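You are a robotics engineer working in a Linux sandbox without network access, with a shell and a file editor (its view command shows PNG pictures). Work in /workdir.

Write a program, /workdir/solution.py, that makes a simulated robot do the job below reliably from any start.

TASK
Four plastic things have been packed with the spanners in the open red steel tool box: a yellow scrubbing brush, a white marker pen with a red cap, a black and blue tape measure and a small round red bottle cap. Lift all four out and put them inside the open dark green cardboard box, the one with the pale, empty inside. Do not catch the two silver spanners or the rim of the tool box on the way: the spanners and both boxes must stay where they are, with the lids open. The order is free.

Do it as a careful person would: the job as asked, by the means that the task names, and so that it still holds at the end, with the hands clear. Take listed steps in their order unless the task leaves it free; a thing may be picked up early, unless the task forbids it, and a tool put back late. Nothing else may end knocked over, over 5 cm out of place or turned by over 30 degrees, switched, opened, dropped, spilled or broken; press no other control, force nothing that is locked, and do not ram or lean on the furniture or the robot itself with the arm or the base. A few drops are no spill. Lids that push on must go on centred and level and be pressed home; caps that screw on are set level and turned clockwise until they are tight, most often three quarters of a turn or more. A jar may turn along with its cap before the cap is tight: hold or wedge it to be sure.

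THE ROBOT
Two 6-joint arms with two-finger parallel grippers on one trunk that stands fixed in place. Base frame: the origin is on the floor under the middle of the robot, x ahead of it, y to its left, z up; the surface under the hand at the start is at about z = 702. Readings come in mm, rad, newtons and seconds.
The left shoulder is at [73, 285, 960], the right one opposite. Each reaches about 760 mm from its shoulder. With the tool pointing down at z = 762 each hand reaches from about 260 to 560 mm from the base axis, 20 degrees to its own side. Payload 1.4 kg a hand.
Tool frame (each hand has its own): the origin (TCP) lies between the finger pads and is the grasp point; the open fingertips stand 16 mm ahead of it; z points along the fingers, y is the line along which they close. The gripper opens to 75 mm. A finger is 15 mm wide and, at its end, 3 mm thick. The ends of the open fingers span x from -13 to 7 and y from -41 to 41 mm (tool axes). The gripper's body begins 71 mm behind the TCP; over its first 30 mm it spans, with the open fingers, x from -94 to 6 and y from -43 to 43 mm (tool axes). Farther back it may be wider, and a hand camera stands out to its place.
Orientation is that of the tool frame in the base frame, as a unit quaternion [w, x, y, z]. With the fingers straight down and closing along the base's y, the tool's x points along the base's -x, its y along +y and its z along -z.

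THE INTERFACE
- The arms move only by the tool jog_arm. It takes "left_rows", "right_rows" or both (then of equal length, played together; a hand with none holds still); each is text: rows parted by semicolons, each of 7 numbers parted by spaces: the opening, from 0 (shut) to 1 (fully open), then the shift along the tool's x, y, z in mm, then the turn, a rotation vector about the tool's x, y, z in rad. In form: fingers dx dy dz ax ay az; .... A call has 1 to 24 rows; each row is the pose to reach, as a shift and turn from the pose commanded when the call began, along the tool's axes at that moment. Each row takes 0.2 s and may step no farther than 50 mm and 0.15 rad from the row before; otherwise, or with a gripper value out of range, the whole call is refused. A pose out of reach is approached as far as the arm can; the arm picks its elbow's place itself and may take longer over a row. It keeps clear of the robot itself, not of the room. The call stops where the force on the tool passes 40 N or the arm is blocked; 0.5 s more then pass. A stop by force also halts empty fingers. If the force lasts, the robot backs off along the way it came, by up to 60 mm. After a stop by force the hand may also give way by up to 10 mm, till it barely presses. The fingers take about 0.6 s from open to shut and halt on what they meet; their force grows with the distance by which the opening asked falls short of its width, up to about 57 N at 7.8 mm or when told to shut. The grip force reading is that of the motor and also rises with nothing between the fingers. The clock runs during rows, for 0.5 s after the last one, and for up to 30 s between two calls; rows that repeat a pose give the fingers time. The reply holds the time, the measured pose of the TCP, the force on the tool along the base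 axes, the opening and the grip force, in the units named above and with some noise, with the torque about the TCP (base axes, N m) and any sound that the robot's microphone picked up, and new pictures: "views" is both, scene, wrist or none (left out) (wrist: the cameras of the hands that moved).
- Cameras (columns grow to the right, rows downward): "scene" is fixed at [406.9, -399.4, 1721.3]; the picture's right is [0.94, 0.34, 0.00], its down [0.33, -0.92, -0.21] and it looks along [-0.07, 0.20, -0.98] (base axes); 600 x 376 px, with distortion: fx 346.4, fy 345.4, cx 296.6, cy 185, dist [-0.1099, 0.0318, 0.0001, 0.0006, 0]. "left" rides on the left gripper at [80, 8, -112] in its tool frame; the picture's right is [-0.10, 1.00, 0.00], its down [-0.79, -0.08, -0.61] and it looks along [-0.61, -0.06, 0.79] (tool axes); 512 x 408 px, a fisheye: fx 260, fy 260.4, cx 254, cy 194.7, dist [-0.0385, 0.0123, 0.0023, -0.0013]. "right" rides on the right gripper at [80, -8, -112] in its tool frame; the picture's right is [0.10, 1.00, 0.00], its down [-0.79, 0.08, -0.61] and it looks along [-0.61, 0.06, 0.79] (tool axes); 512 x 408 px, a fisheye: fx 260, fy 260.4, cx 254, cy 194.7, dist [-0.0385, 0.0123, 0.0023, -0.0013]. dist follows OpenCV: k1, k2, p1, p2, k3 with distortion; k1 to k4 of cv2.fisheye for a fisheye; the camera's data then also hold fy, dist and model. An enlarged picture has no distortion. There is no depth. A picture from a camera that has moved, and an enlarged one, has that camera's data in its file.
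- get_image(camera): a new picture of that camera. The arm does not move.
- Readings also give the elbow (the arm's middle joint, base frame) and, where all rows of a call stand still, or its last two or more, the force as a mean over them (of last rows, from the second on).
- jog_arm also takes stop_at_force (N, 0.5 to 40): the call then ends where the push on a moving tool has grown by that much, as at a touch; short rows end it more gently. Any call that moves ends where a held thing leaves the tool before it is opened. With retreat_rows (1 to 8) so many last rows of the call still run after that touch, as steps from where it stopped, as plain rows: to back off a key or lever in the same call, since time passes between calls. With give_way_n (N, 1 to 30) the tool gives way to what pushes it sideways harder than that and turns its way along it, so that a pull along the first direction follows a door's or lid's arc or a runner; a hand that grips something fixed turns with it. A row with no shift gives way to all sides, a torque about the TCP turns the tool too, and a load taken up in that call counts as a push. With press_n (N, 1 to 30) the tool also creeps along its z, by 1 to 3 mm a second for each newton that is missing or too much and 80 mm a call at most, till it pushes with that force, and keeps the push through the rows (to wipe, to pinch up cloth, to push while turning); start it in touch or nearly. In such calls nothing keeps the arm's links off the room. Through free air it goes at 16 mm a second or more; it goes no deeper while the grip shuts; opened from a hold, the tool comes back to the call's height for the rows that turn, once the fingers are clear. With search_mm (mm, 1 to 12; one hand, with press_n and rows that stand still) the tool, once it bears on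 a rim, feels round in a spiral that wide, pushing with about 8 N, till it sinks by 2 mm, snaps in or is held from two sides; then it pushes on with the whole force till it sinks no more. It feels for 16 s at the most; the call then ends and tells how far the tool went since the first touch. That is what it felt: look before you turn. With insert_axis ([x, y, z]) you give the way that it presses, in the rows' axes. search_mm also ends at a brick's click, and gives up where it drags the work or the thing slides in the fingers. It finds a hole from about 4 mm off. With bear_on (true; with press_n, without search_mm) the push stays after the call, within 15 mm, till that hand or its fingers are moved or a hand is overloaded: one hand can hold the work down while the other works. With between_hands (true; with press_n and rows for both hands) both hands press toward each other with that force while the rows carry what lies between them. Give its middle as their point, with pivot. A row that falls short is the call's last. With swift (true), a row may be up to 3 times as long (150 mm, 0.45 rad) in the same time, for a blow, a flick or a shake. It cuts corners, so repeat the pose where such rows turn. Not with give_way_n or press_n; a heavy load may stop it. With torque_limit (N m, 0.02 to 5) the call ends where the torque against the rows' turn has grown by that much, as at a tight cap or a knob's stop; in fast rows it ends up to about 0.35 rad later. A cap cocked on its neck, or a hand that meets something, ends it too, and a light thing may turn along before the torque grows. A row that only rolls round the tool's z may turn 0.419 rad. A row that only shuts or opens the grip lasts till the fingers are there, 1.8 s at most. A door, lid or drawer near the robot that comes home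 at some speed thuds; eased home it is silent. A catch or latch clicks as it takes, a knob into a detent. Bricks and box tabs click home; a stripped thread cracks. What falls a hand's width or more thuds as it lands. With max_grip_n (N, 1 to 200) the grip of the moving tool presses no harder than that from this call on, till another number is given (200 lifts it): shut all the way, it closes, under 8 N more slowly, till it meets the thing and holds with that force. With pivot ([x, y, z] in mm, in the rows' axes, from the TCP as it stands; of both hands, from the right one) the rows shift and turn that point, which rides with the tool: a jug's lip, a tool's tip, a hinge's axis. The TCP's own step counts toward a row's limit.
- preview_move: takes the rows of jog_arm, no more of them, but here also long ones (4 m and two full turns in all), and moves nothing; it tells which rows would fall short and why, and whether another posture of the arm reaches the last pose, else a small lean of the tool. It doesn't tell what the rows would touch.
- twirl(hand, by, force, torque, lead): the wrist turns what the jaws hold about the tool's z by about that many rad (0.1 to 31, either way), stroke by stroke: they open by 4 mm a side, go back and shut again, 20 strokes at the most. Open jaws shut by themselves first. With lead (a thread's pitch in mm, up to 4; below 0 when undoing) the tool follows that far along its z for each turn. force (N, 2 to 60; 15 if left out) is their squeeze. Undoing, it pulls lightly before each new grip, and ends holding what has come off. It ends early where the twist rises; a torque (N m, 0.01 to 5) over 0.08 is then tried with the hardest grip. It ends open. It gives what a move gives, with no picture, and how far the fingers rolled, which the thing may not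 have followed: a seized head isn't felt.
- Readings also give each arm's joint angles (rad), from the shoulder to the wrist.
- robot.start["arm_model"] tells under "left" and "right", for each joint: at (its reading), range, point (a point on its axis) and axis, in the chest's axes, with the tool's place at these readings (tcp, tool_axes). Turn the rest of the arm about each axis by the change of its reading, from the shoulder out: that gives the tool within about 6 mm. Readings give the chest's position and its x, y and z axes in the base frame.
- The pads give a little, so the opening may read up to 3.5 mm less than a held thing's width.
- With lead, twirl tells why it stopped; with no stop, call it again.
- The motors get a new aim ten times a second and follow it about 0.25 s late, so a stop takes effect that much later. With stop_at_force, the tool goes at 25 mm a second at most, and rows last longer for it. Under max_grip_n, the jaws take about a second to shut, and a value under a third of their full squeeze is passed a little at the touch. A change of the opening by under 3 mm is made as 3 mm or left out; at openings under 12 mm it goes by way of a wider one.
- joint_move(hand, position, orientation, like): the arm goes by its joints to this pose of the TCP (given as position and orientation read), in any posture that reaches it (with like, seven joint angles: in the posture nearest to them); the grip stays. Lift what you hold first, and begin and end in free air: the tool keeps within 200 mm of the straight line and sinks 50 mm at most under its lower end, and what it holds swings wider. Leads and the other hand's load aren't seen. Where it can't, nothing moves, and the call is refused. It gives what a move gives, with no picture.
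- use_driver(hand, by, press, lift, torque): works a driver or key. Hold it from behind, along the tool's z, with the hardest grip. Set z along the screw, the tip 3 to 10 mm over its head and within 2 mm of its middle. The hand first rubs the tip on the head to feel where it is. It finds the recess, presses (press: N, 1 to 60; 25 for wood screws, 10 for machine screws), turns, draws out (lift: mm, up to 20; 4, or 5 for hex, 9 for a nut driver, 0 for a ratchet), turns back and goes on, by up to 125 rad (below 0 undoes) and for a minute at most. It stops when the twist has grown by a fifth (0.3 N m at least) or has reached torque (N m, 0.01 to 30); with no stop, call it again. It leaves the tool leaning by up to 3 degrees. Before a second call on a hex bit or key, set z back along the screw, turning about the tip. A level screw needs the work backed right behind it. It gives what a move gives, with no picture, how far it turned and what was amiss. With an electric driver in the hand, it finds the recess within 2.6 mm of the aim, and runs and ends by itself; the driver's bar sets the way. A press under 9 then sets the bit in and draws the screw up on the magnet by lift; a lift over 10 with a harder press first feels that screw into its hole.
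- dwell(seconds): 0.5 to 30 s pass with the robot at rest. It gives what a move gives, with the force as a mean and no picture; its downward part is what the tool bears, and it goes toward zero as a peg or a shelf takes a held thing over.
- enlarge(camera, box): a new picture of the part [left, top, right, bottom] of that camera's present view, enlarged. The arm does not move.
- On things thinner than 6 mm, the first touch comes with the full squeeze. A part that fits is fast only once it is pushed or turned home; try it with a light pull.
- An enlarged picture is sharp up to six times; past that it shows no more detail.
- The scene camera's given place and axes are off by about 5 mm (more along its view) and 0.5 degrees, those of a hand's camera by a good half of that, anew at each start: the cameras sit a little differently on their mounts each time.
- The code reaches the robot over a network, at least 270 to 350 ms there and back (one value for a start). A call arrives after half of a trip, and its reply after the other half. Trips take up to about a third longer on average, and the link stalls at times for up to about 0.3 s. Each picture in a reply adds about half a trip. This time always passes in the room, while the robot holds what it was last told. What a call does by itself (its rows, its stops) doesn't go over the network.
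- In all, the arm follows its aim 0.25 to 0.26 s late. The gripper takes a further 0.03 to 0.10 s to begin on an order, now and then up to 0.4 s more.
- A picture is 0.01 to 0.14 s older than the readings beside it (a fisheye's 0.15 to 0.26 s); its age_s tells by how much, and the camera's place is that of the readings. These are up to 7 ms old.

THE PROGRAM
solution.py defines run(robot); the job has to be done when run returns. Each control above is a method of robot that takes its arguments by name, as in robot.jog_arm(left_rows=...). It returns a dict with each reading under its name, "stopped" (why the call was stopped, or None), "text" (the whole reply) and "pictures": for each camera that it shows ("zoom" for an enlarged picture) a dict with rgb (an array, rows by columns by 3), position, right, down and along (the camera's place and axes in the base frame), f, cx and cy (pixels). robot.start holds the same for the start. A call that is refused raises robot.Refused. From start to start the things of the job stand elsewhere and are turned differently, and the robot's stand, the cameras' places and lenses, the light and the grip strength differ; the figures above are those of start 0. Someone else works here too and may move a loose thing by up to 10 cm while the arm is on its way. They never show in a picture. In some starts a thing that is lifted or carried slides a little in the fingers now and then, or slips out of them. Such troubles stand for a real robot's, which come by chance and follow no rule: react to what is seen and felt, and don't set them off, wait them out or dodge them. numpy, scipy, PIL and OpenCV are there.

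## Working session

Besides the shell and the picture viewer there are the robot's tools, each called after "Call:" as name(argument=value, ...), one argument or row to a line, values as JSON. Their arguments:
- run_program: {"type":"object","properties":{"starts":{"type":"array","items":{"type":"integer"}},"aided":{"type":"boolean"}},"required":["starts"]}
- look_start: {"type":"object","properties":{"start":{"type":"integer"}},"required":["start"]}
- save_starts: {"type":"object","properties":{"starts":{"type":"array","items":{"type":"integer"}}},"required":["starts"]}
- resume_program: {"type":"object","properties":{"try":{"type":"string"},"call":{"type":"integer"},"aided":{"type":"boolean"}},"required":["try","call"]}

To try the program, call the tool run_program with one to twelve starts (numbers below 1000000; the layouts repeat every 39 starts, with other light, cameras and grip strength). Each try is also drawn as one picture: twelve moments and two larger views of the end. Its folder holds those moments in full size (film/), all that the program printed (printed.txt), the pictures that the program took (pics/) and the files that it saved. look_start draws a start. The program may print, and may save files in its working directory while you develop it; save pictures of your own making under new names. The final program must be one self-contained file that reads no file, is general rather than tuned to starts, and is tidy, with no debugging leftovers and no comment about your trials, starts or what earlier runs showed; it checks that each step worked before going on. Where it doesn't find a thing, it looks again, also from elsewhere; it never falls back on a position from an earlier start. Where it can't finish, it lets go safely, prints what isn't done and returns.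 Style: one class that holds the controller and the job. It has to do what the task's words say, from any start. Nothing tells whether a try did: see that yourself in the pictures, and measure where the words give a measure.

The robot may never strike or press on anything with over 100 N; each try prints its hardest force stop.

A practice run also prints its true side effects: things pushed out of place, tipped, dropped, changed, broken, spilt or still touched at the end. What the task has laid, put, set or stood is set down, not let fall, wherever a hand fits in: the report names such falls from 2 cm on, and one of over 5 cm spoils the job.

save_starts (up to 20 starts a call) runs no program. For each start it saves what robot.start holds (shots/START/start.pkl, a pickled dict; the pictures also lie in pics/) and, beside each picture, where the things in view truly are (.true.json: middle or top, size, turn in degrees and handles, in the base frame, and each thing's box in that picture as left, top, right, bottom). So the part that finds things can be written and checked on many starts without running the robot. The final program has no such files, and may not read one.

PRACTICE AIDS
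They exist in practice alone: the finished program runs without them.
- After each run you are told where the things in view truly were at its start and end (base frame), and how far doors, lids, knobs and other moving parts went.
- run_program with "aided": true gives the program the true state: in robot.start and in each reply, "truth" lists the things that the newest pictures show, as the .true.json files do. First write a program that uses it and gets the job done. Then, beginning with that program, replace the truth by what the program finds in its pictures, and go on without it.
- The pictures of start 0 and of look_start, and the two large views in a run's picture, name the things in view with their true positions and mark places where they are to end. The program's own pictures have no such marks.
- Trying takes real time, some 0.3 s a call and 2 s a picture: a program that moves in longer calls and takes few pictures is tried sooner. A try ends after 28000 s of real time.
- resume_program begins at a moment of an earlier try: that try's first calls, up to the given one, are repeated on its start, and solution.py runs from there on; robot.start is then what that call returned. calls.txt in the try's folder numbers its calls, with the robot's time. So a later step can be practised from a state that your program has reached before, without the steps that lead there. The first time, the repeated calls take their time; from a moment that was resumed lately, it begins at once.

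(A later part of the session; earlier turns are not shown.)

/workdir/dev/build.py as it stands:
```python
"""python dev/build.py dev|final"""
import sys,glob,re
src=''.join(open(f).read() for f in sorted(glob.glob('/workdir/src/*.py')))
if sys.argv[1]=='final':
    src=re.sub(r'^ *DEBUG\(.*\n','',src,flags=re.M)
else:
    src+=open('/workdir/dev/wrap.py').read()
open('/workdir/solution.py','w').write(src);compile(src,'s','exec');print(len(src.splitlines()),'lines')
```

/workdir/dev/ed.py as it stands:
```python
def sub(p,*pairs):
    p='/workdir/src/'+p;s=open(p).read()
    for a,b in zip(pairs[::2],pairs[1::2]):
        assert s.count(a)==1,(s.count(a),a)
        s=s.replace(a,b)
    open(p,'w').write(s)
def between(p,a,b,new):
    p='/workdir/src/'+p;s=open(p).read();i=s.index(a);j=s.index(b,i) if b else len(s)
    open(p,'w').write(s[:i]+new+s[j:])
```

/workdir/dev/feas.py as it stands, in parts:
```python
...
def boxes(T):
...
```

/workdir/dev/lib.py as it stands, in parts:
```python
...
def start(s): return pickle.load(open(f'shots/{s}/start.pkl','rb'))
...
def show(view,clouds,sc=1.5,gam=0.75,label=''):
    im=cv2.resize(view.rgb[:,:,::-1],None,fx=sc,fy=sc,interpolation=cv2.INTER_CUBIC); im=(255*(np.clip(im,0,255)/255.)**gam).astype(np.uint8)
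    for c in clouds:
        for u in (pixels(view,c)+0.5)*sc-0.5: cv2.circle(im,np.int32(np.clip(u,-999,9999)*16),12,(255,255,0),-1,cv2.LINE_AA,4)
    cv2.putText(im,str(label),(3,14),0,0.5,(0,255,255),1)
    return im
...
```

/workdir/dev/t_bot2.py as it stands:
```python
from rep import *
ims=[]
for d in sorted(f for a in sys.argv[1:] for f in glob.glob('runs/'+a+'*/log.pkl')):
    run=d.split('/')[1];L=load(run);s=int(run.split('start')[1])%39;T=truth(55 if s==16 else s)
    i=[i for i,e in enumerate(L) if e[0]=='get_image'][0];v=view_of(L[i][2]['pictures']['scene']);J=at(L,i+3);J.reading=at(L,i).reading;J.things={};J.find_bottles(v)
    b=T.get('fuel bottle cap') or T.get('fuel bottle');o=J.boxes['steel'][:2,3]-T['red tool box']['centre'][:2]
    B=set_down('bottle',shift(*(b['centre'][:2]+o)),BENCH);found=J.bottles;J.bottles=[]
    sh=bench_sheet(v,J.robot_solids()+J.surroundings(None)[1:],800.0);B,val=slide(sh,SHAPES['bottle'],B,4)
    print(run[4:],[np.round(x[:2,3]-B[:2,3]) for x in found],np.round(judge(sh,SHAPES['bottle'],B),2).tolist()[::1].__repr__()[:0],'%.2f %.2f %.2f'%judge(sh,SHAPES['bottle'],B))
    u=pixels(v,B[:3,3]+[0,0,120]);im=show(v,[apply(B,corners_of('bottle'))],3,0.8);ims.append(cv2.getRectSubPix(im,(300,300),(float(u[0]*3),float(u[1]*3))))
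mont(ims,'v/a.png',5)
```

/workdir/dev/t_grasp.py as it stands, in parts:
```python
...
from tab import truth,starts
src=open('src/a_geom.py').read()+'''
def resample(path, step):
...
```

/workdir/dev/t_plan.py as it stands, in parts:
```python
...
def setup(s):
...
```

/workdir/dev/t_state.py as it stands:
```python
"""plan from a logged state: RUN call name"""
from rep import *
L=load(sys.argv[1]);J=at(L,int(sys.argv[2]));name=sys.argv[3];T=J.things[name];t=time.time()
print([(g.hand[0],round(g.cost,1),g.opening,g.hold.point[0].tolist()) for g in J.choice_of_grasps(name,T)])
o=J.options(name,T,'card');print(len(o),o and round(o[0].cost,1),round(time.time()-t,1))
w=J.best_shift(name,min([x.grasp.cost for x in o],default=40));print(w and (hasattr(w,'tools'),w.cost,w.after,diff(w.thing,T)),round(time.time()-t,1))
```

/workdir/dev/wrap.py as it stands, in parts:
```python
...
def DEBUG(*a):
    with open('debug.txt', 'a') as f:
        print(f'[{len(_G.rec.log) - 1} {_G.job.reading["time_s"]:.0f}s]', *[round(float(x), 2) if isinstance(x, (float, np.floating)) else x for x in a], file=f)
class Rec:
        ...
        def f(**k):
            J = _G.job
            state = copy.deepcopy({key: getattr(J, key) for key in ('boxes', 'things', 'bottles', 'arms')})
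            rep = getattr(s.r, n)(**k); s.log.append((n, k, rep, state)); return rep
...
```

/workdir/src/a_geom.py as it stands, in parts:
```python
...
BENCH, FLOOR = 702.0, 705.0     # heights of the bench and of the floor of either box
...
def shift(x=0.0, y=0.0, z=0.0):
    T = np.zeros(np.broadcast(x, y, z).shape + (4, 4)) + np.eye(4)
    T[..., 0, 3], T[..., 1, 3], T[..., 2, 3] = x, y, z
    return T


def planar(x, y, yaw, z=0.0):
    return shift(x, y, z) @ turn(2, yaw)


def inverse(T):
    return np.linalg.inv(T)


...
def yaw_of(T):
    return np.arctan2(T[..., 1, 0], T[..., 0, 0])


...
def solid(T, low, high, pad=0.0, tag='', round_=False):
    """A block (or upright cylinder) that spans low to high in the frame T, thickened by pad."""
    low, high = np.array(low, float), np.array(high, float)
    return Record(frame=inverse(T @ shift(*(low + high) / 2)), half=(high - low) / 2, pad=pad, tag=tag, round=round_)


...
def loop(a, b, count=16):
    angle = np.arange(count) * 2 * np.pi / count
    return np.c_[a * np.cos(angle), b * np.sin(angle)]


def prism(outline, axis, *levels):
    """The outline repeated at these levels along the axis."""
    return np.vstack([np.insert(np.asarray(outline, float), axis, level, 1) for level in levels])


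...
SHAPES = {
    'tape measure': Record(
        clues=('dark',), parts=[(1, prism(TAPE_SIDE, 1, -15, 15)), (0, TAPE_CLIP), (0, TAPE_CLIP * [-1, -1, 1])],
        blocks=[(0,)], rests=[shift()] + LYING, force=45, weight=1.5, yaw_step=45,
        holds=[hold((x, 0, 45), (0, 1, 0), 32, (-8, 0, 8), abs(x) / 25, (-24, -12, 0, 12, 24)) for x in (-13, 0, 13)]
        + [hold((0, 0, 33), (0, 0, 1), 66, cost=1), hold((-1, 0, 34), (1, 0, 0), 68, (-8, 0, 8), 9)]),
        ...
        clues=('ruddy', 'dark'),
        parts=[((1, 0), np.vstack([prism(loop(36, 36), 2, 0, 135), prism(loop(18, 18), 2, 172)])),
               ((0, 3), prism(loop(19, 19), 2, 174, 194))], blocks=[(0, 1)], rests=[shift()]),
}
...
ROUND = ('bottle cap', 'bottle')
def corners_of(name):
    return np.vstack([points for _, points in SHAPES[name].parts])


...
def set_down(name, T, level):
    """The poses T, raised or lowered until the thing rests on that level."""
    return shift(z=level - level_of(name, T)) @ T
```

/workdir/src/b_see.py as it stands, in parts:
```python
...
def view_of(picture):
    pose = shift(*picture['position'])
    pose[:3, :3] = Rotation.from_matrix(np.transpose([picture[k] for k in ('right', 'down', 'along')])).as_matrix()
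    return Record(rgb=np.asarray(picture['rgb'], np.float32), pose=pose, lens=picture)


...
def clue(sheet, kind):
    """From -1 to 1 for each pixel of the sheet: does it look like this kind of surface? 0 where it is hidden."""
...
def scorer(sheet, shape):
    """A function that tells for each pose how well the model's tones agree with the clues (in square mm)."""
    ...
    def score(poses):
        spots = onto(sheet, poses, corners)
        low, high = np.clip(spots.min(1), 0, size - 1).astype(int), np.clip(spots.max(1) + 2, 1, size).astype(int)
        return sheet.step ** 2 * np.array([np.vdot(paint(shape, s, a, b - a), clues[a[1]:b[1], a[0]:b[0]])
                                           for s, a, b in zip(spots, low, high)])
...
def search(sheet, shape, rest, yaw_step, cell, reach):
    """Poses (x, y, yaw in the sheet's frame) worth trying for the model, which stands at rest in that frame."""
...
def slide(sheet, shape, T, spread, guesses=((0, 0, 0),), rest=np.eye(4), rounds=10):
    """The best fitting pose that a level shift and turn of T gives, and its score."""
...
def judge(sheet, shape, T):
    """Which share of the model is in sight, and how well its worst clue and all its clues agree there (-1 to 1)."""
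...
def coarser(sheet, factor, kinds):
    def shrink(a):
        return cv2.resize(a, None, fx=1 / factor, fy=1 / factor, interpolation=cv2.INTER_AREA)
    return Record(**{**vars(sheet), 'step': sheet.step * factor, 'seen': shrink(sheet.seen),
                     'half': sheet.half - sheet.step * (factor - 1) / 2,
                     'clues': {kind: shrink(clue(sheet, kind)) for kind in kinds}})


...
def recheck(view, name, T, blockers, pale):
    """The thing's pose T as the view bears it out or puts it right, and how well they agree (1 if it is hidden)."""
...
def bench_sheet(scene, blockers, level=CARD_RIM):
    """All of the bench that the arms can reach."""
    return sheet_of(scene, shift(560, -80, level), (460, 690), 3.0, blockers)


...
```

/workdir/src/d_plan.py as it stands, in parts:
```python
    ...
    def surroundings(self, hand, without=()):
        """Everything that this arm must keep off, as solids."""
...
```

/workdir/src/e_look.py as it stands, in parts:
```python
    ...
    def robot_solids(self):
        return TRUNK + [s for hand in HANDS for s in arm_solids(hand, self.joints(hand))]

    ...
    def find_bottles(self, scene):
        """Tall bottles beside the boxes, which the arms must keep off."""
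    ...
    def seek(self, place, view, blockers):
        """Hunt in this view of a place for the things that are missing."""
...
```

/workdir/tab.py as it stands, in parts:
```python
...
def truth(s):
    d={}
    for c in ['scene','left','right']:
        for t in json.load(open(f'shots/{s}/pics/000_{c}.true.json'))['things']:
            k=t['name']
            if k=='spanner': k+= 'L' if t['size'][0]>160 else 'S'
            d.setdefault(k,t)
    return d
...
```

View /workdir/v/a.png

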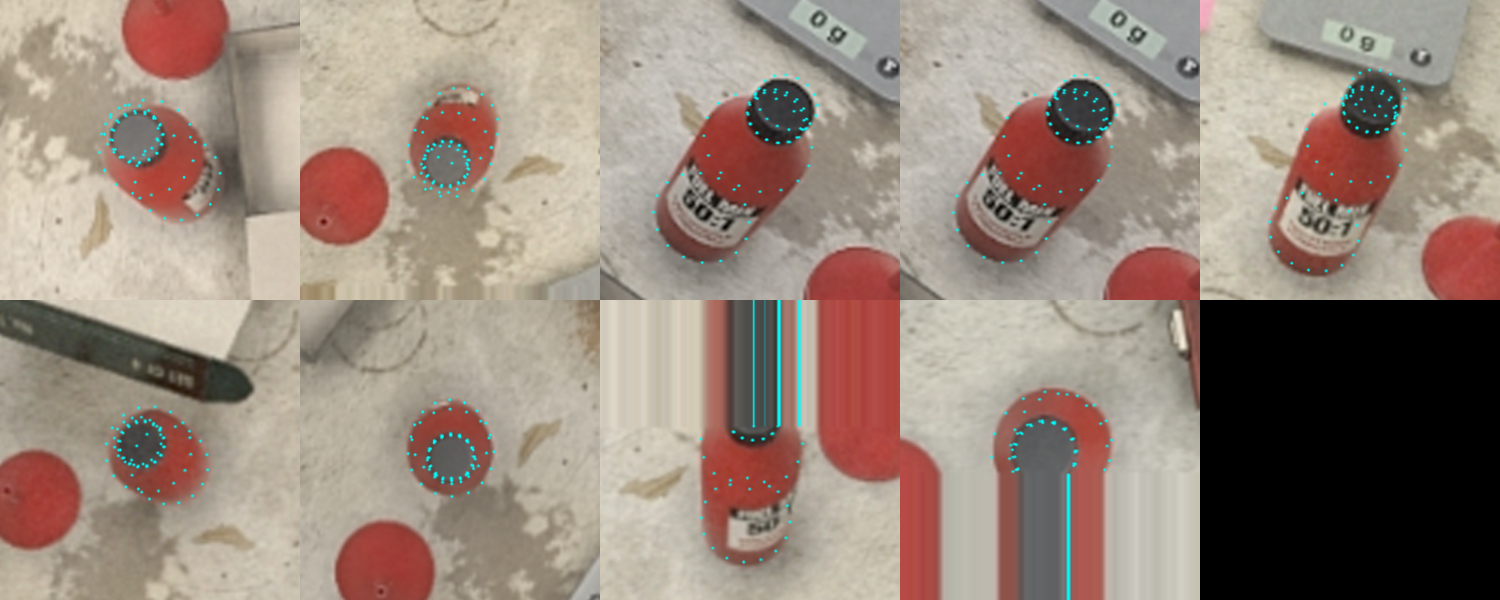

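```bash
cd /workdir/dev; python - <<'E'
from ed import *
between('b_see.py', "def hunt(", "def recheck(", '''def best_fit(sheet, name, rest):
    """The pose at which the thing, lying as at rest, fits the sheet best, and its score."""
    shape, upright = SHAPES[name], name in ROUND and rest[2, 2] > 0.9
    rough = coarser(sheet, max(int(3.5 / sheet.step), 1), shape.clues)
    rest = shift(z=-sheet.frame[2, 3]) @ rest
    guesses = search(rough, shape, rest, 360 if upright else 15, max(sheet.eye[2] / 4, 70), 150)
    return slide(sheet, shape, slide(sheet, shape, sheet.frame, 3, guesses, rest)[0], 2) if len(guesses) else (None, 0)


def hunt(sheet, name, level):
    """Where the thing lies on that level, in any of the ways in which it can lie; None if it doesn't show."""
    shape, found = SHAPES[name], [(0, 0, None)]
    around = shift(*np.ptp(corners_of(name), axis=0)[:2, None] * [[0.5, -0.5, 0, 0], [0, 0, 0.6, -0.6]])
    for i, rest in enumerate(shape.rests):
        T, value = best_fit(sheet, name, set_down(name, rest, level))
        if value > 0:
            shown, worst, agreed = judge(sheet, shape, T)
            plan = planar(*T[:2, 3], yaw_of(T))
            beside = scorer(sheet, shape)(plan @ around @ inverse(plan) @ T)
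            if worst > 0.3 and shown * agreed > 0.33 and beside.max() < 0.7 * value:
                found.append((value * (0.85 if i else 1), i, T))
    return max(found)[2]


''')
between('e_look.py', "    def find_bottles(", "    def seek(", '''    def find_bottles(self, scene):
        """Whatever could be a tall red bottle beside the boxes; the arms keep off it."""
        tool_box = solid(self.boxes['steel'], (-200, -125, BENCH), (200, 170, 800))
        for _ in range(3):
            sheet = bench_sheet(scene, self.robot_solids() + self.surroundings(None)[1:] + [tool_box], 800.0)
            T, area = best_fit(sheet, 'bottle', shift(z=BENCH))
            DEBUG('bottle', T[:2, 3], area)
            if area > 1200:
                self.bottles.append(T)

''')
E
cd ..; export OMP_NUM_THREADS=1; python dev/t_bot2.py 009 010; cat > dev/t_bot3.py <<'E'
from t_plan import *
import t_plan
for s in map(int,sys.argv[1:]):
    J=setup(s);T=truth(s);B=J.bottles;J.bottles=[];J.things={};J.reading=J.robot.start;v=view_of(J.robot.start['pictures']['scene']);out=[]
    J.find_bottles.__func__.__globals__['DEBUG']=lambda *a:out.append(a[1:])
    J.find_bottles(v);f=T.get('funnel')
    def nm(p):
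        if B and np.linalg.norm(p-B[0][:2,3])<45: return 'B%d'%np.linalg.norm(p-B[0][:2,3])
        if f and np.linalg.norm(p-f['centre'][:2])<70: return 'F'
        return '?%d,%d'%tuple((inverse(J.boxes['steel'])@[*p,0,1])[:2])
    print(s,'' if B else 'nobottle',[f'{nm(p)}:{a:.0f}' for p,a in out if a>700],end=' | ',flush=True)
E
(python dev/t_bot3.py 0 1 2 3 4 5 6 7 8 10 11 12 13 14 15 55 17 18 19 > v/s1.txt 2>&1 & python dev/t_bot3.py 20 21 22 23 24 25 26 27 28 29 30 31 32 33 34 35 36 37 38 > v/s2.txt 2>&1; wait); cat v/s1.txt v/s2.txt | tr -d "'"
```

```text
start103 [array([0., 0.]), array([-402.,   67.]), array([-458.,  108.]), array([-460.,  170.])]  0.99 0.59 0.66
start18 [array([ 0., -1.]), array([-411.,  223.]), array([-442.,  287.]), array([-443.,  347.])]  0.96 0.63 0.66
start41 [array([ 0., -0.]), array([ 78., 281.]), array([146., 316.]), array([-368.,  -36.])]  0.99 0.35 0.52
start41 [array([-0.,  0.]), array([ 81., 280.]), array([148., 294.]), array([ 80., 326.])]  0.99 0.35 0.53
start44 [array([-1.,  1.]), array([ 56., 318.]), array([124., 337.]), array([134., 607.])]  1.00 0.36 0.62
start47 [array([ 0., -0.]), array([207., 319.]), array([212., 374.])]  0.99 0.65 0.70
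start55 [array([0., 0.]), array([-392.,  288.]), array([-442.,  310.])]  0.98 0.61 0.69
start67 [array([ 33., -20.]), array([-410.,  262.]), array([-417.,  203.])]  0.52 0.55 0.59
start68 [array([-521.,  208.]), array([-501.,  -45.]), array([-441.,  -96.])]  0.68 0.87 0.88
0  [B8:6370, ?135,-314:2637, ?-52,-167:2358] | 1  [?89,-557:3543, ?173,66:3126, ?-122,-140:2572] | 2  [B1:6259, ?-285,-105:3173, ?-286,-43:2599] | 3  [B8:7219, ?1,-131:3695, ?129,-134:3594] | 4  [?-195,-69:5671, ?-195,-1:5922, ?-262,-40:5904] | 5  [B10:6302, ?16,-100:2441, ?-104,-101:2190] | 6  [B16:2371, ?-238,-95:2683, ?-290,-106:3414] | 7  [B7:7203, ?302,-140:1284, ?-269,-109:1494] | 8  [B13:7373, ?-261,-81:1824, ?-329,-71:6066] | 10  [B12:4755, ?-194,-184:3731, ?-200,-126:3328] | 11  [B10:5477, ?-301,-143:3717, ?-302,-81:3861] | 12  [B8:7916, ?-196,117:5461, ?-196,63:5454] | 13  [B10:6816, ?-255,-105:3807, ?-252,-40:3870] | 14  [B5:8620, ?-48,-111:3297, ?-104,-127:2282] | 15 nobottle [?200,-286:5793, ?398,-13:1942, ?415,46:4731] | 55  [B8:5689, ?-329,-15:3610, ?126,-484:2555] | 17  [B3:8380, ?29,-114:3076, ?92,-117:3142] | 18  [B8:6030, ?-265,-106:4337, ?-296,-31:3285] | 19  [B9:6605, ?-313,-82:2930, ?-308,-294:2561] | 20 nobottle [?126,-312:6284, ?-352,-330:4348, ?-302,-399:953] | 21  [B10:8439, ?397,27:4294, ?394,63:3507] | 22  [B18:6383, ?-188,-127:2586, ?-161,-180:3299] | 23  [B5:6651, ?-184,121:4244, ?132,208:2982] | 24  [B3:6961, ?-331,-98:2061, ?-331,-41:2421] | 25  [B3:9188, ?410,-94:3710, ?-79,-123:3512] | 26  [B10:11317, ?-253,-195:4910, ?416,-19:3915] | 27  [B8:5496, ?-309,-65:3933, ?418,-102:2399] | 28  [B11:8571, ?-236,134:4010, ?-235,75:3259] | 29  [?-203,32:5100, B1:6032, ?-93,-169:2245] | 30  [B5:8860, ?-208,123:5184, ?-208,61:5391] | 31  [B2:6940, ?-196,120:5558, ?-196,60:5670] | 32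 nobottle [?-188,-114:5886, ?-260,-112:6309, ?-174,-61:3833] | 33  [B0:7950, ?-217,-41:5220, ?-288,-43:5769] | 34  [B5:5730, ?281,4:1854, ?122,-434:932] | 35  [B9:6356, ?-191,-29:5836, ?49,-148:3607] | 36  [B10:7416, ?-202,-80:5013, ?-276,-88:4977] | 37  [B12:7562, ?-100,-108:3431, ?-218,119:3203] | 38  [B3:5550, ?209,-468:2105, ?20,-171:1604] | 
```

```bash
cd /workdir/dev; python - <<'E'
from ed import *
sub('a_geom.py', """        parts=[((1, 0), np.vstack([prism(loop(36, 36), 2, 0, 135), prism(loop(18, 18), 2, 172)])),
               ((0, 3), prism(loop(19, 19), 2, 174, 194))], blocks=[(0, 1)], rests=[shift()]),""",
"""        parts=[((0.5, 0), prism(loop(36, 36), 2, 0, 100)),
               ((1, 0), np.vstack([prism(loop(36, 36), 2, 100, 135), prism(loop(18, 18), 2, 172)])),
               ((0, 2), prism(loop(19, 19), 2, 174, 194))], blocks=[(0, 1, 2)]),""")
sub('e_look.py', """            T, area = best_fit(sheet, 'bottle', shift(z=BENCH))
""", """            patches = cv2.erode(np.float32(clue(sheet, 'ruddy') > 0.5), np.ones((5, 5)))
            clue(sheet, 'dark')[cv2.dilate(patches, np.ones((29, 29))) == 0] = 0      # its dark cap is close to red
            T, area = best_fit(sheet, 'bottle', shift(z=BENCH))
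""", "            DEBUG('bottle', T[:2, 3], area)\n            if area > 1200:\n                self.bottles.append(T)\n",
"            if area < 1500:\n                break\n            DEBUG('bottle', T[:2, 3], area)\n            self.bottles.append(T)\n")
E
cd ..; export OMP_NUM_THREADS=1; sed -i 's/J.things={};J.find_bottles/J.things={};J.bottles=[];J.find_bottles/' dev/t_bot2.py; python dev/t_bot2.py 009 010
(python dev/t_bot3.py 0 1 2 3 4 5 6 7 8 10 11 12 13 14 15 55 17 18 19 > v/s1.txt 2>&1 & python dev/t_bot3.py 20 21 22 23 24 25 26 27 28 29 30 31 32 33 34 35 36 37 38 > v/s2.txt 2>&1; wait); cat v/s1.txt v/s2.txt | tr -d "'"
```

```text
start103 [array([-0.,  1.])]  0.99 0.70 0.71
start18 [array([0., 0.]), array([200., 176.])]  0.98 0.68 0.68
start41 [array([ 2., -1.])]  0.99 0.52 0.61
start41 [array([ 2., -1.])]  0.99 0.52 0.61
start44 [array([-1.,  0.])]  1.00 0.53 0.70
start47 [array([-0.,  0.])]  0.99 0.65 0.71
start55 [array([0., 0.]), array([  39., -155.]), array([  20., -121.])]  0.99 0.62 0.74
start67 [array([-1.,  0.])]  0.56 0.70 0.72
start68 [array([-1., -1.])]  0.68 0.87 0.89
0  [B8:5378] | 1  [] | 2  [B3:4995] | 3  [B8:5867] | 4  [B9:4239] | 5  [B10:5126, ?19,-128:2024, ?-90,-128:1732] | 6  [B14:2205] | 7  [B6:5632] | 8  [B13:5807] | 10  [B11:3993] | 11  [B10:5076] | 12  [B8:6199] | 13  [B10:5817] | 14  [B5:6908] | 15 nobottle [?200,-286:4839] | 55  [B8:4750, ?124,-484:2044, ?103,-449:2772] | 17  [B2:6580] | 18  [B8:4900, ?345,-150:1546] | 19  [B9:5994] | 20 nobottle [?126,-312:5225] | 21  [B10:7151, ?345,34:3108] | 22  [B17:4860] | 23  [B6:5499] | 24  [B3:5535] | 25  [B3:7260, ?405,-91:2946] | 26  [B11:9245, ?420,-18:3638] | 27  [B10:4657, ?393,-112:1930] | 28  [B11:6960] | 29  [B1:5144] | 30  [B6:7115] | 31  [B3:5674] | 32 nobottle [?247,-316:2559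] | 33  [B0:6380] | 34  [B5:4674] | 35  [B9:5230] | 36  [B10:6021, ?217,-475:3462] | 37  [B12:6201] | 38  [B5:4575, ?208,-468:1782] | 
```

```bash
cd /workdir/dev; python - <<'E'
from ed import *
sub('e_look.py', "(-200, -125, BENCH), (200, 170, 800))", "(-210, -140, BENCH), (210, 170, 810))")
E
cd ..; export OMP_NUM_THREADS=1; python dev/t_bot3.py 5 29 34; python dev/build.py dev
```

```text
5  ['B10:5122'] | 29  ['B1:5148'] | 34  ['B5:4737'] | 1812 lines
```

Call:
run_program(
  starts=[55,68,47,59,71,72,73,75,77,65],
)

```text
start 55: the program ran to its end; ended at 542 s after 157 calls; force stops 0; side effects: none; picture: runs/011_start55/film.png
truly, at the start (base frame, mm): scrubbing brush middle [671.0, 3.0, 747.0], turned -90.0 degrees; green brake pad box middle [401.0, -233.0, 737.0], turned -2.0 degrees; marker pen middle [551.0, 0.0, 714.0], turned -90.0 degrees; tape measure middle [440.0, 40.0, 738.0], turned -90.0 degrees; lid middle [441.0, -50.0, 716.0], turned -90.0 degrees; spanner middle [616.0, 37.0, 709.0], turned -90.0 degrees; spanner middle [501.0, 10.0, 708.0], turned -90.0 degrees; green brake pad box lid middle [409.0, -72.0, 840.0], turned to 150.0 degrees (shut 0.0, open 150.0); tool box lid middle [561.0, 186.0, 896.0], turned to 100.0 degrees (shut 0.0, open 100.0); fuel bottle cap middle [650.0, -300.0, 886.0], turned -90.0 degrees; red tool box middle [561.0, 20.0, 740.0], turned 0.0 degrees; fuel bottle middle [650.0, -300.0, 797.0], turned -90.0 degrees
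truly, at the end (base frame, mm): scrubbing brush middle [417.0, -204.0, 747.0], turned -176.0 degrees; green brake pad box middle [401.0, -233.0, 737.0], turned -2.0 degrees; marker pen middle [430.0, -248.0, 714.0], turned 179.0 degrees; tape measure middle [431.0, -276.0, 738.0], turned -3.0 degrees; lid middle [336.0, -242.0, 716.0], turned -112.0 degrees; spanner middle [616.0, 37.0, 709.0], turned -90.0 degrees; spanner middle [501.0, 10.0, 708.0], turned -90.0 degrees
truly, parts that move: green brake pad box lid turns from 0 (shut) to 150 (open) degrees: 150 at the start, 150 to 150 on the way, 150 at the end; tool box lid turns from 0 (shut) to 100 (open) degrees: 100 at the start, 100 to 100 on the way, 100 at the end; right tool box latch turns from 0 (shut) to 60 (open) degrees: 0 at the start, 0 to 0 on the way, 0 at the end; parts scale tare button slides from 0 (shut) to 2 (open) mm: -0 at the start, -0 to -0 on the way, -0 at the end; left tool box latch turns from 0 (shut) to 60 (open) degrees: 0 at the start, 0 to 0 on the way, 0 at the end; crimper anvil slides from 0 (shut) to 11 (open) mm: -0 at the start, -0 to -0 on the way, -0 at the end
Trouble: the left arm is 49 mm off its path
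All four things are in the green box.

start 68: the program ran to its end; ended at 248 s after 79 calls; force stops 0; side effects: none; picture: runs/011_start68/film.png
truly, at the start (base frame, mm): scrubbing brush middle [535.0, 186.0, 747.0], turned -45.0 degrees; green brake pad box middle [585.0, -128.0, 737.0], turned 173.0 degrees; marker pen middle [453.0, 99.0, 714.0], turned -45.0 degrees; tape measure middle [346.0, 49.0, 738.0], turned -45.0 degrees; lid middle [410.0, -14.0, 716.0], turned -45.0 degrees; spanner middle [472.0, 171.0, 709.0], turned -45.0 degrees; spanner middle [410.0, 71.0, 708.0], turned -45.0 degrees; tool box lid middle [328.0, 238.0, 896.0], turned to 100.0 degrees (shut 0.0, open 100.0); red tool box middle [445.0, 120.0, 740.0], turned 45.0 degrees; left tool box latch middle [438.0, -70.0, 764.0], turned to 0.0 degrees (shut 0.0, open 60.0); right tool box latch middle [636.0, 128.0, 764.0], turned to 0.0 degrees (shut 0.0, open 60.0); spark plugs carton middle [311.0, 488.0, 729.0], turned -54.0 degrees; green brake pad box lid middle [564.0, -288.0, 840.0], turned to 150.0 degrees (shut 0.0, open 150.0); fuel bottle cap middle [742.0, 106.0, 886.0], turned -45.0 degrees; fuel bottle middle [742.0, 106.0, 797.0], turned -45.0 degrees
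truly, at the end (base frame, mm): scrubbing brush middle [584.0, -87.0, 763.0], turned -9.0 degrees; green brake pad box middle [585.0, -128.0, 737.0], turned 173.0 degrees; marker pen middle [565.0, -190.0, 715.0], turned 173.0 degrees; tape measure middle [529.0, -152.0, 738.0], turned 175.0 degrees; lid middle [627.0, -110.0, 716.0], turned 33.0 degrees; spanner middle [472.0, 171.0, 709.0], turned -45.0 degrees; spanner middle [410.0, 71.0, 708.0], turned -45.0 degrees; tool box lid middle [328.0, 238.0, 896.0], turned to 100.0 degrees (shut 0.0, open 100.0); spark plugs carton middle [311.0, 488.0, 729.0], turned -54.0 degrees
truly, parts that move: tool box lid turns from 0 (shut) to 100 (open) degrees: 100 at the start, 100 to 100 on the way, 100 at the end; left tool box latch turns from 0 (shut) to 60 (open) degrees: 0 at the start, 0 to 0 on the way, 0 at the end; right tool box latch turns from 0 (shut) to 60 (open) degrees: 0 at the start, 0 to 0 on the way, 0 at the end; green brake pad box lid turns from 0 (shut) to 150 (open) degrees: 150 at the start, 150 to 150 on the way, 150 at the end
All four things are in the green box.

start 47: the program ran to its end; ended at 250 s after 79 calls; force stops 0; side effects: none; picture: runs/011_start47/film.png
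truly, at the start (base frame, mm): scrubbing brush middle [697.0, 53.0, 747.0], turned -90.0 degrees; green brake pad box middle [427.0, -223.0, 737.0], turned -112.0 degrees; marker pen middle [577.0, 50.0, 714.0], turned -90.0 degrees; tape measure middle [466.0, 90.0, 738.0], turned -90.0 degrees; lid middle [467.0, 0.0, 716.0], turned -90.0 degrees; spanner middle [642.0, 87.0, 709.0], turned -90.0 degrees; spanner middle [527.0, 60.0, 708.0], turned -90.0 degrees; left tool box latch middle [447.0, -59.0, 764.0], turned to 0.0 degrees (shut 0.0, open 60.0); tool box lid middle [587.0, 236.0, 896.0], turned to 100.0 degrees (shut 0.0, open 100.0); green brake pad box lid middle [576.0, -286.0, 840.0], turned to 150.0 degrees (shut 0.0, open 150.0); red tool box middle [587.0, 70.0, 740.0], turned 0.0 degrees; fuel bottle cap middle [700.0, -250.0, 886.0], turned -90.0 degrees
truly, at the end (base frame, mm): scrubbing brush middle [395.0, -211.0, 747.0], turned -112.0 degrees; green brake pad box middle [426.0, -222.0, 737.0], turned -113.0 degrees; marker pen middle [422.0, -242.0, 714.0], turned -110.0 degrees; tape measure middle [472.0, -174.0, 738.0], turned -68.0 degrees; lid middle [449.0, -266.0, 716.0], turned -103.0 degrees; spanner middle [642.0, 87.0, 709.0], turned -90.0 degrees; spanner middle [527.0, 60.0, 708.0], turned -90.0 degrees
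truly, parts that move: left tool box latch turns from 0 (shut) to 60 (open) degrees: 0 at the start, 0 to 0 on the way, 0 at the end; tool box lid turns from 0 (shut) to 100 (open) degrees: 100 at the start, 100 to 100 on the way, 100 at the end; green brake pad box lid turns from 0 (shut) to 150 (open) degrees: 150 at the start, 150 to 150 on the way, 150 at the end; right tool box latch turns from 0 (shut) to 60 (open) degrees: 0 at the start, 0 to 0 on the way, 0 at the end; parts scale tare button slides from 0 (shut) to 2 (open) mm: -0 at the start, -0 to -0 on the way, -0 at the end
All four things are in the green box.

start 59: the program ran to its end; ended at 660 s after 198 calls; force stops 1, the hardest at 43 N; side effects: none; picture: runs/011_start59/film.png
truly, at the start (base frame, mm): scrubbing brush middle [680.0, 153.0, 747.0], turned -90.0 degrees; green brake pad box middle [443.0, -136.0, 737.0], turned 111.0 degrees; marker pen middle [560.0, 150.0, 714.0], turned -90.0 degrees; tape measure middle [450.0, 190.0, 738.0], turned -90.0 degrees; lid middle [450.0, 100.0, 716.0], turned -90.0 degrees; spanner middle [625.0, 187.0, 709.0], turned -90.0 degrees; spanner middle [510.0, 160.0, 708.0], turned -90.0 degrees; green brake pad box lid middle [291.0, -191.0, 840.0], turned to 150.0 degrees (shut 0.0, open 150.0); left tool box latch middle [430.0, 41.0, 764.0], turned to 0.0 degrees (shut 0.0, open 60.0); tool box lid middle [570.0, 336.0, 896.0], turned to 100.0 degrees (shut 0.0, open 100.0); red tool box middle [570.0, 170.0, 740.0], turned 0.0 degrees; fuel bottle cap middle [700.0, -150.0, 886.0], turned -90.0 degrees
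truly, at the end (base frame, mm): scrubbing brush middle [464.0, -111.0, 747.0], turned -63.0 degrees; green brake pad box middle [443.0, -136.0, 737.0], turned 111.0 degrees; marker pen middle [412.0, -120.0, 714.0], turned 109.0 degrees; tape measure middle [453.0, -206.0, 729.0], turned -155.0 degrees; lid middle [385.0, -107.0, 725.0], turned -95.0 degrees; spanner middle [636.0, 174.0, 709.0], turned -84.0 degrees; spanner middle [527.0, 134.0, 708.0], turned -79.0 degrees; green brake pad box lid middle [291.0, -192.0, 840.0], turned to 150.0 degrees (shut 0.0, open 150.0)
truly, parts that move: green brake pad box lid turns from 0 (shut) to 150 (open) degrees: 150 at the start, 150 to 150 on the way, 150 at the end; left tool box latch turns from 0 (shut) to 60 (open) degrees: 0 at the start, 0 to 0 on the way, 0 at the end; tool box lid turns from 0 (shut) to 100 (open) degrees: 100 at the start, 71.1 to 100 on the way, 100 at the end; right tool box latch turns from 0 (shut) to 60 (open) degrees: 0 at the start, 0 to 0 on the way, 0 at the end; parts scale tare button slides from 0 (shut) to 2 (open) mm: -0 at the start, -0 to -0 on the way, -0 at the end
Trouble: the marker pen is not where it was
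Trouble: there is no clear path for the right arm
Trouble: the left arm was stopped: stopped in row 8 (left hand): the held thing left the tool; the commanded pose is now the measured one
Trouble: the bottle cap has slipped out of the hand
Trouble: the left arm was stopped: stopped in row 20 (left hand): the force on the tool passed its limit at 43 N (the readings are from after the stop); the commanded pose is now the measured one
Trouble: the left arm was stopped: stopped in row 22 (left hand): the arm was blocked (hand on something outside); the commanded pose is now the measured one
All four things are in the green box.

start 71: the program ran to its end; ended at 371 s after 112 calls; force stops 0; side effects: none; picture: runs/011_start71/film.png
truly, at the start (base frame, mm): scrubbing brush middle [620.0, 103.0, 747.0], turned -90.0 degrees; green brake pad box middle [475.0, -165.0, 737.0], turned 55.0 degrees; marker pen middle [500.0, 100.0, 714.0], turned -90.0 degrees; tape measure middle [390.0, 140.0, 738.0], turned -90.0 degrees; lid middle [390.0, 50.0, 716.0], turned -90.0 degrees; spanner middle [565.0, 137.0, 709.0], turned -90.0 degrees; spanner middle [450.0, 110.0, 708.0], turned -90.0 degrees; green brake pad box lid middle [344.0, -71.0, 840.0], turned to 150.0 degrees (shut 0.0, open 150.0); tool box lid middle [510.0, 286.0, 896.0], turned to 100.0 degrees (shut 0.0, open 100.0); left tool box latch middle [370.0, -9.0, 764.0], turned to 0.0 degrees (shut 0.0, open 60.0); red tool box middle [510.0, 120.0, 740.0], turned 0.0 degrees
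truly, at the end (base frame, mm): scrubbing brush middle [464.0, -130.0, 747.0], turned -125.0 degrees; green brake pad box middle [475.0, -165.0, 737.0], turned 55.0 degrees; marker pen middle [526.0, -182.0, 714.0], turned -132.0 degrees; tape measure middle [515.0, -139.0, 738.0], turned -126.0 degrees; lid middle [441.0, -215.0, 716.0], turned -14.0 degrees; spanner middle [565.0, 137.0, 709.0], turned -90.0 degrees; spanner middle [450.0, 110.0, 708.0], turned -90.0 degrees
truly, parts that move: green brake pad box lid turns from 0 (shut) to 150 (open) degrees: 150 at the start, 150 to 150 on the way, 150 at the end; tool box lid turns from 0 (shut) to 100 (open) degrees: 100 at the start, 100 to 100 on the way, 100 at the end; left tool box latch turns from 0 (shut) to 60 (open) degrees: 0 at the start, 0 to 0 on the way, 0 at the end; right tool box latch turns from 0 (shut) to 60 (open) degrees: 0 at the start, 0 to 0 on the way, 0 at the end; parts scale tare button slides from 0 (shut) to 2 (open) mm: -0 at the start, -0 to -0 on the way, -0 at the end
Trouble: the marker pen is not where it was
All four things are in the green box.

start 72: the program ran to its end; ended at 498 s after 151 calls; force stops 0; side effects: none; picture: runs/011_start72/film.png
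truly, at the start (base frame, mm): scrubbing brush middle [660.0, 137.0, 747.0], turned -90.0 degrees; green brake pad box middle [464.0, -118.0, 737.0], turned -10.0 degrees; marker pen middle [540.0, 134.0, 714.0], turned -90.0 degrees; tape measure middle [430.0, 174.0, 738.0], turned -90.0 degrees; lid middle [430.0, 84.0, 716.0], turned -90.0 degrees; spanner middle [605.0, 171.0, 709.0], turned -90.0 degrees; spanner middle [490.0, 144.0, 708.0], turned -90.0 degrees; tool box lid middle [550.0, 320.0, 896.0], turned to 100.0 degrees (shut 0.0, open 100.0); left tool box latch middle [410.0, 25.0, 764.0], turned to 0.0 degrees (shut 0.0, open 60.0); green brake pad box lid middle [495.0, 40.0, 840.0], turned to 150.0 degrees (shut 0.0, open 150.0); red tool box middle [550.0, 154.0, 740.0], turned 0.0 degrees
truly, at the end (base frame, mm): scrubbing brush middle [462.0, -87.0, 753.0], turned -16.0 degrees; green brake pad box middle [464.0, -118.0, 737.0], turned -10.0 degrees; marker pen middle [446.0, -126.0, 714.0], turned -13.0 degrees; tape measure middle [553.0, -130.0, 738.0], turned -102.0 degrees; lid middle [429.0, -154.0, 716.0], turned 152.0 degrees; spanner middle [605.0, 171.0, 709.0], turned -90.0 degrees; spanner middle [490.0, 144.0, 708.0], turned -90.0 degrees
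truly, parts that move: tool box lid turns from 0 (shut) to 100 (open) degrees: 100 at the start, 100 to 100 on the way, 100 at the end; left tool box latch turns from 0 (shut) to 60 (open) degrees: 0 at the start, 0 to 0 on the way, 0 at the end; green brake pad box lid turns from 0 (shut) to 150 (open) degrees: 150 at the start, 150 to 150 on the way, 150 at the end; right tool box latch turns from 0 (shut) to 60 (open) degrees: 0 at the start, 0 to 0 on the way, 0 at the end; parts scale tare button slides from 0 (shut) to 2 (open) mm: -0 at the start, -0 to -0 on the way, -0 at the end
All four things are in the green box.

start 73: the program ran to its end; ended at 244 s after 78 calls; force stops 0; side effects: none; picture: runs/011_start73/film.png
truly, at the start (base frame, mm): scrubbing brush middle [712.0, 253.0, 747.0], turned -90.0 degrees; green brake pad box middle [445.0, -73.0, 737.0], turned 97.0 degrees; marker pen middle [592.0, 250.0, 714.0], turned -90.0 degrees; tape measure middle [482.0, 290.0, 738.0], turned -90.0 degrees; lid middle [482.0, 200.0, 716.0], turned -90.0 degrees; spanner middle [657.0, 287.0, 709.0], turned -90.0 degrees; spanner middle [542.0, 260.0, 708.0], turned -90.0 degrees; green brake pad box lid middle [284.0, -90.0, 840.0], turned to 150.0 degrees (shut 0.0, open 150.0); left tool box latch middle [462.0, 141.0, 764.0], turned to 0.0 degrees (shut 0.0, open 60.0); tool box lid middle [602.0, 436.0, 896.0], turned to 100.0 degrees (shut 0.0, open 100.0); red tool box middle [602.0, 270.0, 740.0], turned 0.0 degrees; fuel bottle cap middle [700.0, -50.0, 886.0], turned -90.0 degrees
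truly, at the end (base frame, mm): scrubbing brush middle [479.0, -83.0, 759.0], turned -83.0 degrees; green brake pad box middle [445.0, -73.0, 737.0], turned 97.0 degrees; marker pen middle [437.0, -57.0, 715.0], turned -83.0 degrees; tape measure middle [404.0, -31.0, 738.0], turned -83.0 degrees; lid middle [465.0, -160.0, 716.0], turned -66.0 degrees; spanner middle [657.0, 287.0, 709.0], turned -90.0 degrees; spanner middle [542.0, 260.0, 708.0], turned -90.0 degrees
truly, parts that move: green brake pad box lid turns from 0 (shut) to 150 (open) degrees: 150 at the start, 150 to 150 on the way, 150 at the end; left tool box latch turns from 0 (shut) to 60 (open) degrees: 0 at the start, 0 to 0 on the way, 0 at the end; tool box lid turns from 0 (shut) to 100 (open) degrees: 100 at the start, 100 to 100 on the way, 100 at the end; right tool box latch turns from 0 (shut) to 60 (open) degrees: 0 at the start, 0 to 0 on the way, 0 at the end; parts scale tare button slides from 0 (shut) to 2 (open) mm: -0 at the start, -0 to -0 on the way, -0 at the end
All four things are in the green box.

start 75: the program ran to its end; ended at 349 s after 110 calls; force stops 0; side effects: none; picture: runs/011_start75/film.png
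truly, at the start (base frame, mm): scrubbing brush middle [610.0, 100.0, 747.0], turned -90.0 degrees; green brake pad box middle [446.0, -177.0, 737.0], turned 5.0 degrees; marker pen middle [490.0, 97.0, 714.0], turned -90.0 degrees; tape measure middle [380.0, 137.0, 738.0], turned -90.0 degrees; lid middle [380.0, 47.0, 716.0], turned -90.0 degrees; spanner middle [555.0, 134.0, 709.0], turned -90.0 degrees; spanner middle [440.0, 107.0, 708.0], turned -90.0 degrees; green brake pad box lid middle [434.0, -16.0, 840.0], turned to 150.0 degrees (shut 0.0, open 150.0); left tool box latch middle [360.0, -12.0, 764.0], turned to 0.0 degrees (shut 0.0, open 60.0); tool box lid middle [500.0, 283.0, 896.0], turned to 100.0 degrees (shut 0.0, open 100.0); red tool box middle [500.0, 117.0, 740.0], turned 0.0 degrees; right tool box latch middle [640.0, -12.0, 764.0], turned to 0.0 degrees (shut 0.0, open 60.0); fuel bottle cap middle [700.0, -250.0, 886.0], turned -90.0 degrees; fuel bottle middle [700.0, -250.0, 797.0], turned -90.0 degrees
truly, at the end (base frame, mm): scrubbing brush middle [610.0, 100.0, 747.0], turned -90.0 degrees; green brake pad box middle [446.0, -178.0, 737.0], turned 5.0 degrees; marker pen middle [419.0, -180.0, 714.0], turned 7.0 degrees; tape measure middle [385.0, -151.0, 738.0], turned -177.0 degrees; lid middle [421.0, -216.0, 716.0], turned -22.0 degrees; spanner middle [555.0, 134.0, 709.0], turned -90.0 degrees; spanner middle [440.0, 107.0, 708.0], turned -90.0 degrees
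truly, parts that move: green brake pad box lid turns from 0 (shut) to 150 (open) degrees: 150 at the start, 150 to 150 on the way, 150 at the end; left tool box latch turns from 0 (shut) to 60 (open) degrees: 0 at the start, 0 to 0 on the way, 0 at the end; tool box lid turns from 0 (shut) to 100 (open) degrees: 100 at the start, 100 to 100 on the way, 100 at the end; right tool box latch turns from 0 (shut) to 60 (open) degrees: 0 at the start, 0 to 0 on the way, 0 at the end
Trouble: the right arm was stopped: stopped in row 6 (right hand): the held thing left the tool; the commanded pose is now the measured one
Not in the green box: brush

start 77: the program ran to its end; ended at 292 s after 87 calls; force stops 0; side effects: none; picture: runs/011_start77/film.png
truly, at the start (base frame, mm): scrubbing brush middle [610.0, 86.0, 747.0], turned -90.0 degrees; green brake pad box middle [465.0, -188.0, 737.0], turned 49.0 degrees; marker pen middle [490.0, 83.0, 714.0], turned -90.0 degrees; tape measure middle [379.0, 123.0, 738.0], turned -90.0 degrees; lid middle [380.0, 33.0, 716.0], turned -90.0 degrees; spanner middle [555.0, 120.0, 709.0], turned -90.0 degrees; spanner middle [440.0, 93.0, 708.0], turned -90.0 degrees; green brake pad box lid middle [343.0, -82.0, 840.0], turned to 150.0 degrees (shut 0.0, open 150.0); tool box lid middle [500.0, 269.0, 896.0], turned to 100.0 degrees (shut 0.0, open 100.0); left tool box latch middle [360.0, -26.0, 764.0], turned to 0.0 degrees (shut 0.0, open 60.0); red tool box middle [500.0, 103.0, 740.0], turned 0.0 degrees; fuel bottle cap middle [700.0, -250.0, 886.0], turned -90.0 degrees; right tool box latch middle [640.0, -26.0, 764.0], turned to 0.0 degrees (shut 0.0, open 60.0)
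truly, at the end (base frame, mm): scrubbing brush middle [514.0, -201.0, 754.0], turned -131.0 degrees; green brake pad box middle [465.0, -187.0, 737.0], turned 49.0 degrees; marker pen middle [496.0, -166.0, 714.0], turned -128.0 degrees; tape measure middle [411.0, -252.0, 738.0], turned -38.0 degrees; lid middle [453.0, -151.0, 716.0], turned -145.0 degrees; spanner middle [555.0, 120.0, 709.0], turned -90.0 degrees; spanner middle [440.0, 93.0, 708.0], turned -90.0 degrees
truly, parts that move: green brake pad box lid turns from 0 (shut) to 150 (open) degrees: 150 at the start, 150 to 150 on the way, 150 at the end; tool box lid turns from 0 (shut) to 100 (open) degrees: 100 at the start, 100 to 100 on the way, 100 at the end; left tool box latch turns from 0 (shut) to 60 (open) degrees: 0 at the start, 0 to 0 on the way, 0 at the end; right tool box latch turns from 0 (shut) to 60 (open) degrees: 0 at the start, 0 to 0 on the way, 0 at the end; parts scale tare button slides from 0 (shut) to 2 (open) mm: -0 at the start, -0 to -0 on the way, -0 at the end
All four things are in the green box.

start 65: the program ran to its end; ended at 275 s after 85 calls; force stops 0; side effects: none; picture: runs/011_start65/film.png
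truly, at the start (base frame, mm): scrubbing brush middle [560.0, -94.0, 747.0], turned -90.0 degrees; green brake pad box middle [376.0, -350.0, 737.0], turned 18.0 degrees; marker pen middle [440.0, -97.0, 714.0], turned -90.0 degrees; tape measure middle [329.0, -57.0, 738.0], turned -90.0 degrees; lid middle [330.0, -147.0, 716.0], turned -90.0 degrees; spanner middle [505.0, -60.0, 709.0], turned -90.0 degrees; spanner middle [390.0, -87.0, 708.0], turned -90.0 degrees; green brake pad box lid middle [328.0, -196.0, 840.0], turned to 150.0 degrees (shut 0.0, open 150.0); red tool box middle [450.0, -77.0, 740.0], turned 0.0 degrees; tool box lid middle [450.0, 89.0, 896.0], turned to 100.0 degrees (shut 0.0, open 100.0); right tool box latch middle [590.0, -206.0, 764.0], turned to 0.0 degrees (shut 0.0, open 60.0); fuel bottle cap middle [650.0, -300.0, 886.0], turned -90.0 degrees; fuel bottle middle [650.0, -300.0, 797.0], turned -90.0 degrees; spark plugs carton middle [615.0, 275.0, 729.0], turned -99.0 degrees; crimper anvil middle [569.0, 694.0, 819.0], slid to -0.0 (shut 0.0, open 11.0); rubber mallet middle [444.0, 653.0, 732.0], turned -126.0 degrees
truly, at the end (base frame, mm): scrubbing brush middle [381.0, -390.0, 760.0], turned 19.0 degrees; green brake pad box middle [376.0, -350.0, 737.0], turned 18.0 degrees; marker pen middle [347.0, -351.0, 714.0], turned -162.0 degrees; tape measure middle [349.0, -319.0, 738.0], turned -162.0 degrees; lid middle [438.0, -343.0, 716.0], turned -99.0 degrees; spanner middle [505.0, -60.0, 709.0], turned -90.0 degrees; spanner middle [390.0, -87.0, 708.0], turned -90.0 degrees; green brake pad box lid middle [328.0, -196.0, 840.0], turned to 150.0 degrees (shut 0.0, open 150.0)
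truly, parts that move: green brake pad box lid turns from 0 (shut) to 150 (open) degrees: 150 at the start, 150 to 150 on the way, 150 at the end; tool box lid turns from 0 (shut) to 100 (open) degrees: 100 at the start, 100 to 100 on the way, 100 at the end; right tool box latch turns from 0 (shut) to 60 (open) degrees: 0 at the start, 0 to 0 on the way, 0 at the end; crimper anvil slides from 0 (shut) to 11 (open) mm: -0 at the start, -0 to -0 on the way, -0 at the end; left tool box latch turns from 0 (shut) to 60 (open) degrees: 0 at the start, 0 to 0 on the way, 0 at the end; parts scale tare button slides from 0 (shut) to 2 (open) mm: -0 at the start, -0 to -0 on the way, -0 at the end
All four things are in the green box.
```

```bash
cd /workdir; cat > dev/odd.py <<'E'
"""only what is out of the ordinary"""
import sys,re,glob,numpy as np
for d in sys.argv[1:]:
  for f in sorted(glob.glob(f'/workdir/runs/{d}*/debug.txt')):
    out=[]
    for l in open(f):
        l=re.sub(r' +',' ',l.rstrip());m=re.match(r'\[(\d+) \d+s\] (\w+) ?(.*)',l)
        if not m:
            if l and not l.startswith('['): out.append('\n'+l[:150])
            continue
        i,k,r=m.groups();v=re.search(r'\[([^\]]*)\]',r)
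        if k in('grip','put'):
            v=np.array(v[1].split(),float)
            if np.abs(v).max()>(3.5 if k=='grip' else 6): out.append(f'{i}:{k} {r.split()[0]} {v.round().astype(int)}')
        elif k in('move','drag'):
            w=r.split();h=[x for x in w if x in('left','right')][0];j=w.index(h);out.append(f'{i}:{k[0].upper()}{w[0][:4]}{h[0].upper()}{float(w[j+1]):.0f}/{float(w[j+2]):.0f}')
        elif k=='PRINT' and 'All four' not in r: out.append(f'{i}:!'+r.replace('Trouble: the ','').replace('arm was stopped: stopped in','')[:60])
        elif k=='pack' and float(r.split()[-1])>100: out.append('clash')
        elif k=='register' and 'failed' in r: out.append(f'{i}:regfail')
        elif k=='box' and float(r.split()[-1])<0.75: out.append(f'{i}:box{r}')
        elif k=='end': out.append(r)
    print(f.split('/')[-2][9:],' '.join(out))
E
python dev/odd.py 011
```

```text
47 5:MmarkR12/14 25:MtapeR5/16 43:MbottR10/22 59:MbrusL12/26 68:grip brush [ 1 -6  2] real 441 cpu 75
55 8:DmarkL3/14 22:DmarkL3/14 34:DmarkL8/14 45:MmarkR21/30 65:MtapeR14/16 83:DbottL4/2 96:MbottR5/12 clash 113:MbrusL16/28 118:!left arm is 49 mm off its path 123:MmarkR9/23 138:MbrusR15/30 real 771 cpu 167
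59 5:MmarkL4/10 10:!marker pen is not where it was 15:MmarkL5/15 33:MtapeR16/39 39:!Trouble: there is no clear path for the right arm clash 44:MtapeL2/9 51:!left  row 8 (left hand): the held thing left the tool; the c 55:MmarkR6/7 clash 70:MtapeL21/43 87:MbottR10/21 95:!bottle cap has slipped out of the hand clash clash 113:MbrusL7/25 122:put brush [ 7 -4 10] 130:DbottL39/2 132:!left  row 20 (left hand): the force on the tool passed its l 136:DbottL38/2 138:!left  row 22 (left hand): the arm was blocked (hand on somet 142:DbottL39/2 152:DbottL2/2 162:MbottL10/10 181:MbottL1/19 real 900 cpu 216
65 5:MmarkR9/13 23:MtapeR13/17 39:DbottR3/2 50:MbottR7/18 68:MbrusR2/14 79:put brush [-2 -1 17] real 497 cpu 91
68 5:MmarkR7/15 24:MtapeR1/4 clash 42:MbottR6/35 clash 60:MbrusR10/19 72:put brush [ 2  7 11] real 426 cpu 72
71 5:MmarkR8/8 10:!marker pen is not where it was 15:DmarkL4/8 27:MmarkR17/24 44:MtapeR14/17 63:DbottL3/2 75:MbottR2/12 93:MbrusL2/15 real 603 cpu 119
72 5:MmarkL11/16 24:DtapeL2/5 33:DtapeL3/6 43:DtapeL3/6 52:MtapeR25/38 72:DbottL3/1 82:DbottL1/1 clash 92:MbottR9/15 112:MbottR14/19 123:put bottle [7 0 4] 130:MbrusL8/22 144:put brush [ 5 -5 12] real 705 cpu 154
73 5:MmarkL4/6 25:MtapeL1/12 42:MbottL5/14 60:MbrusL7/16 71:put brush [10 -8 17] real 425 cpu 76
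75 5:DmarkL1/16 clash 17:MmarkL10/22 35:MtapeR14/19 41:regfail 45:!right  row 6 (right hand): the held thing left the tool; the 50:MtapeR7/20 clash 68:MbottL9/25 110:!Not in the green box: brush real 561 cpu 118
77 5:MmarkR10/14 11:regfail clash 24:MtapeR14/23 42:DbottL3/2 clash 54:MbottR5/10 clash clash 70:MbrusR5/12 real 509 cpu 98
```

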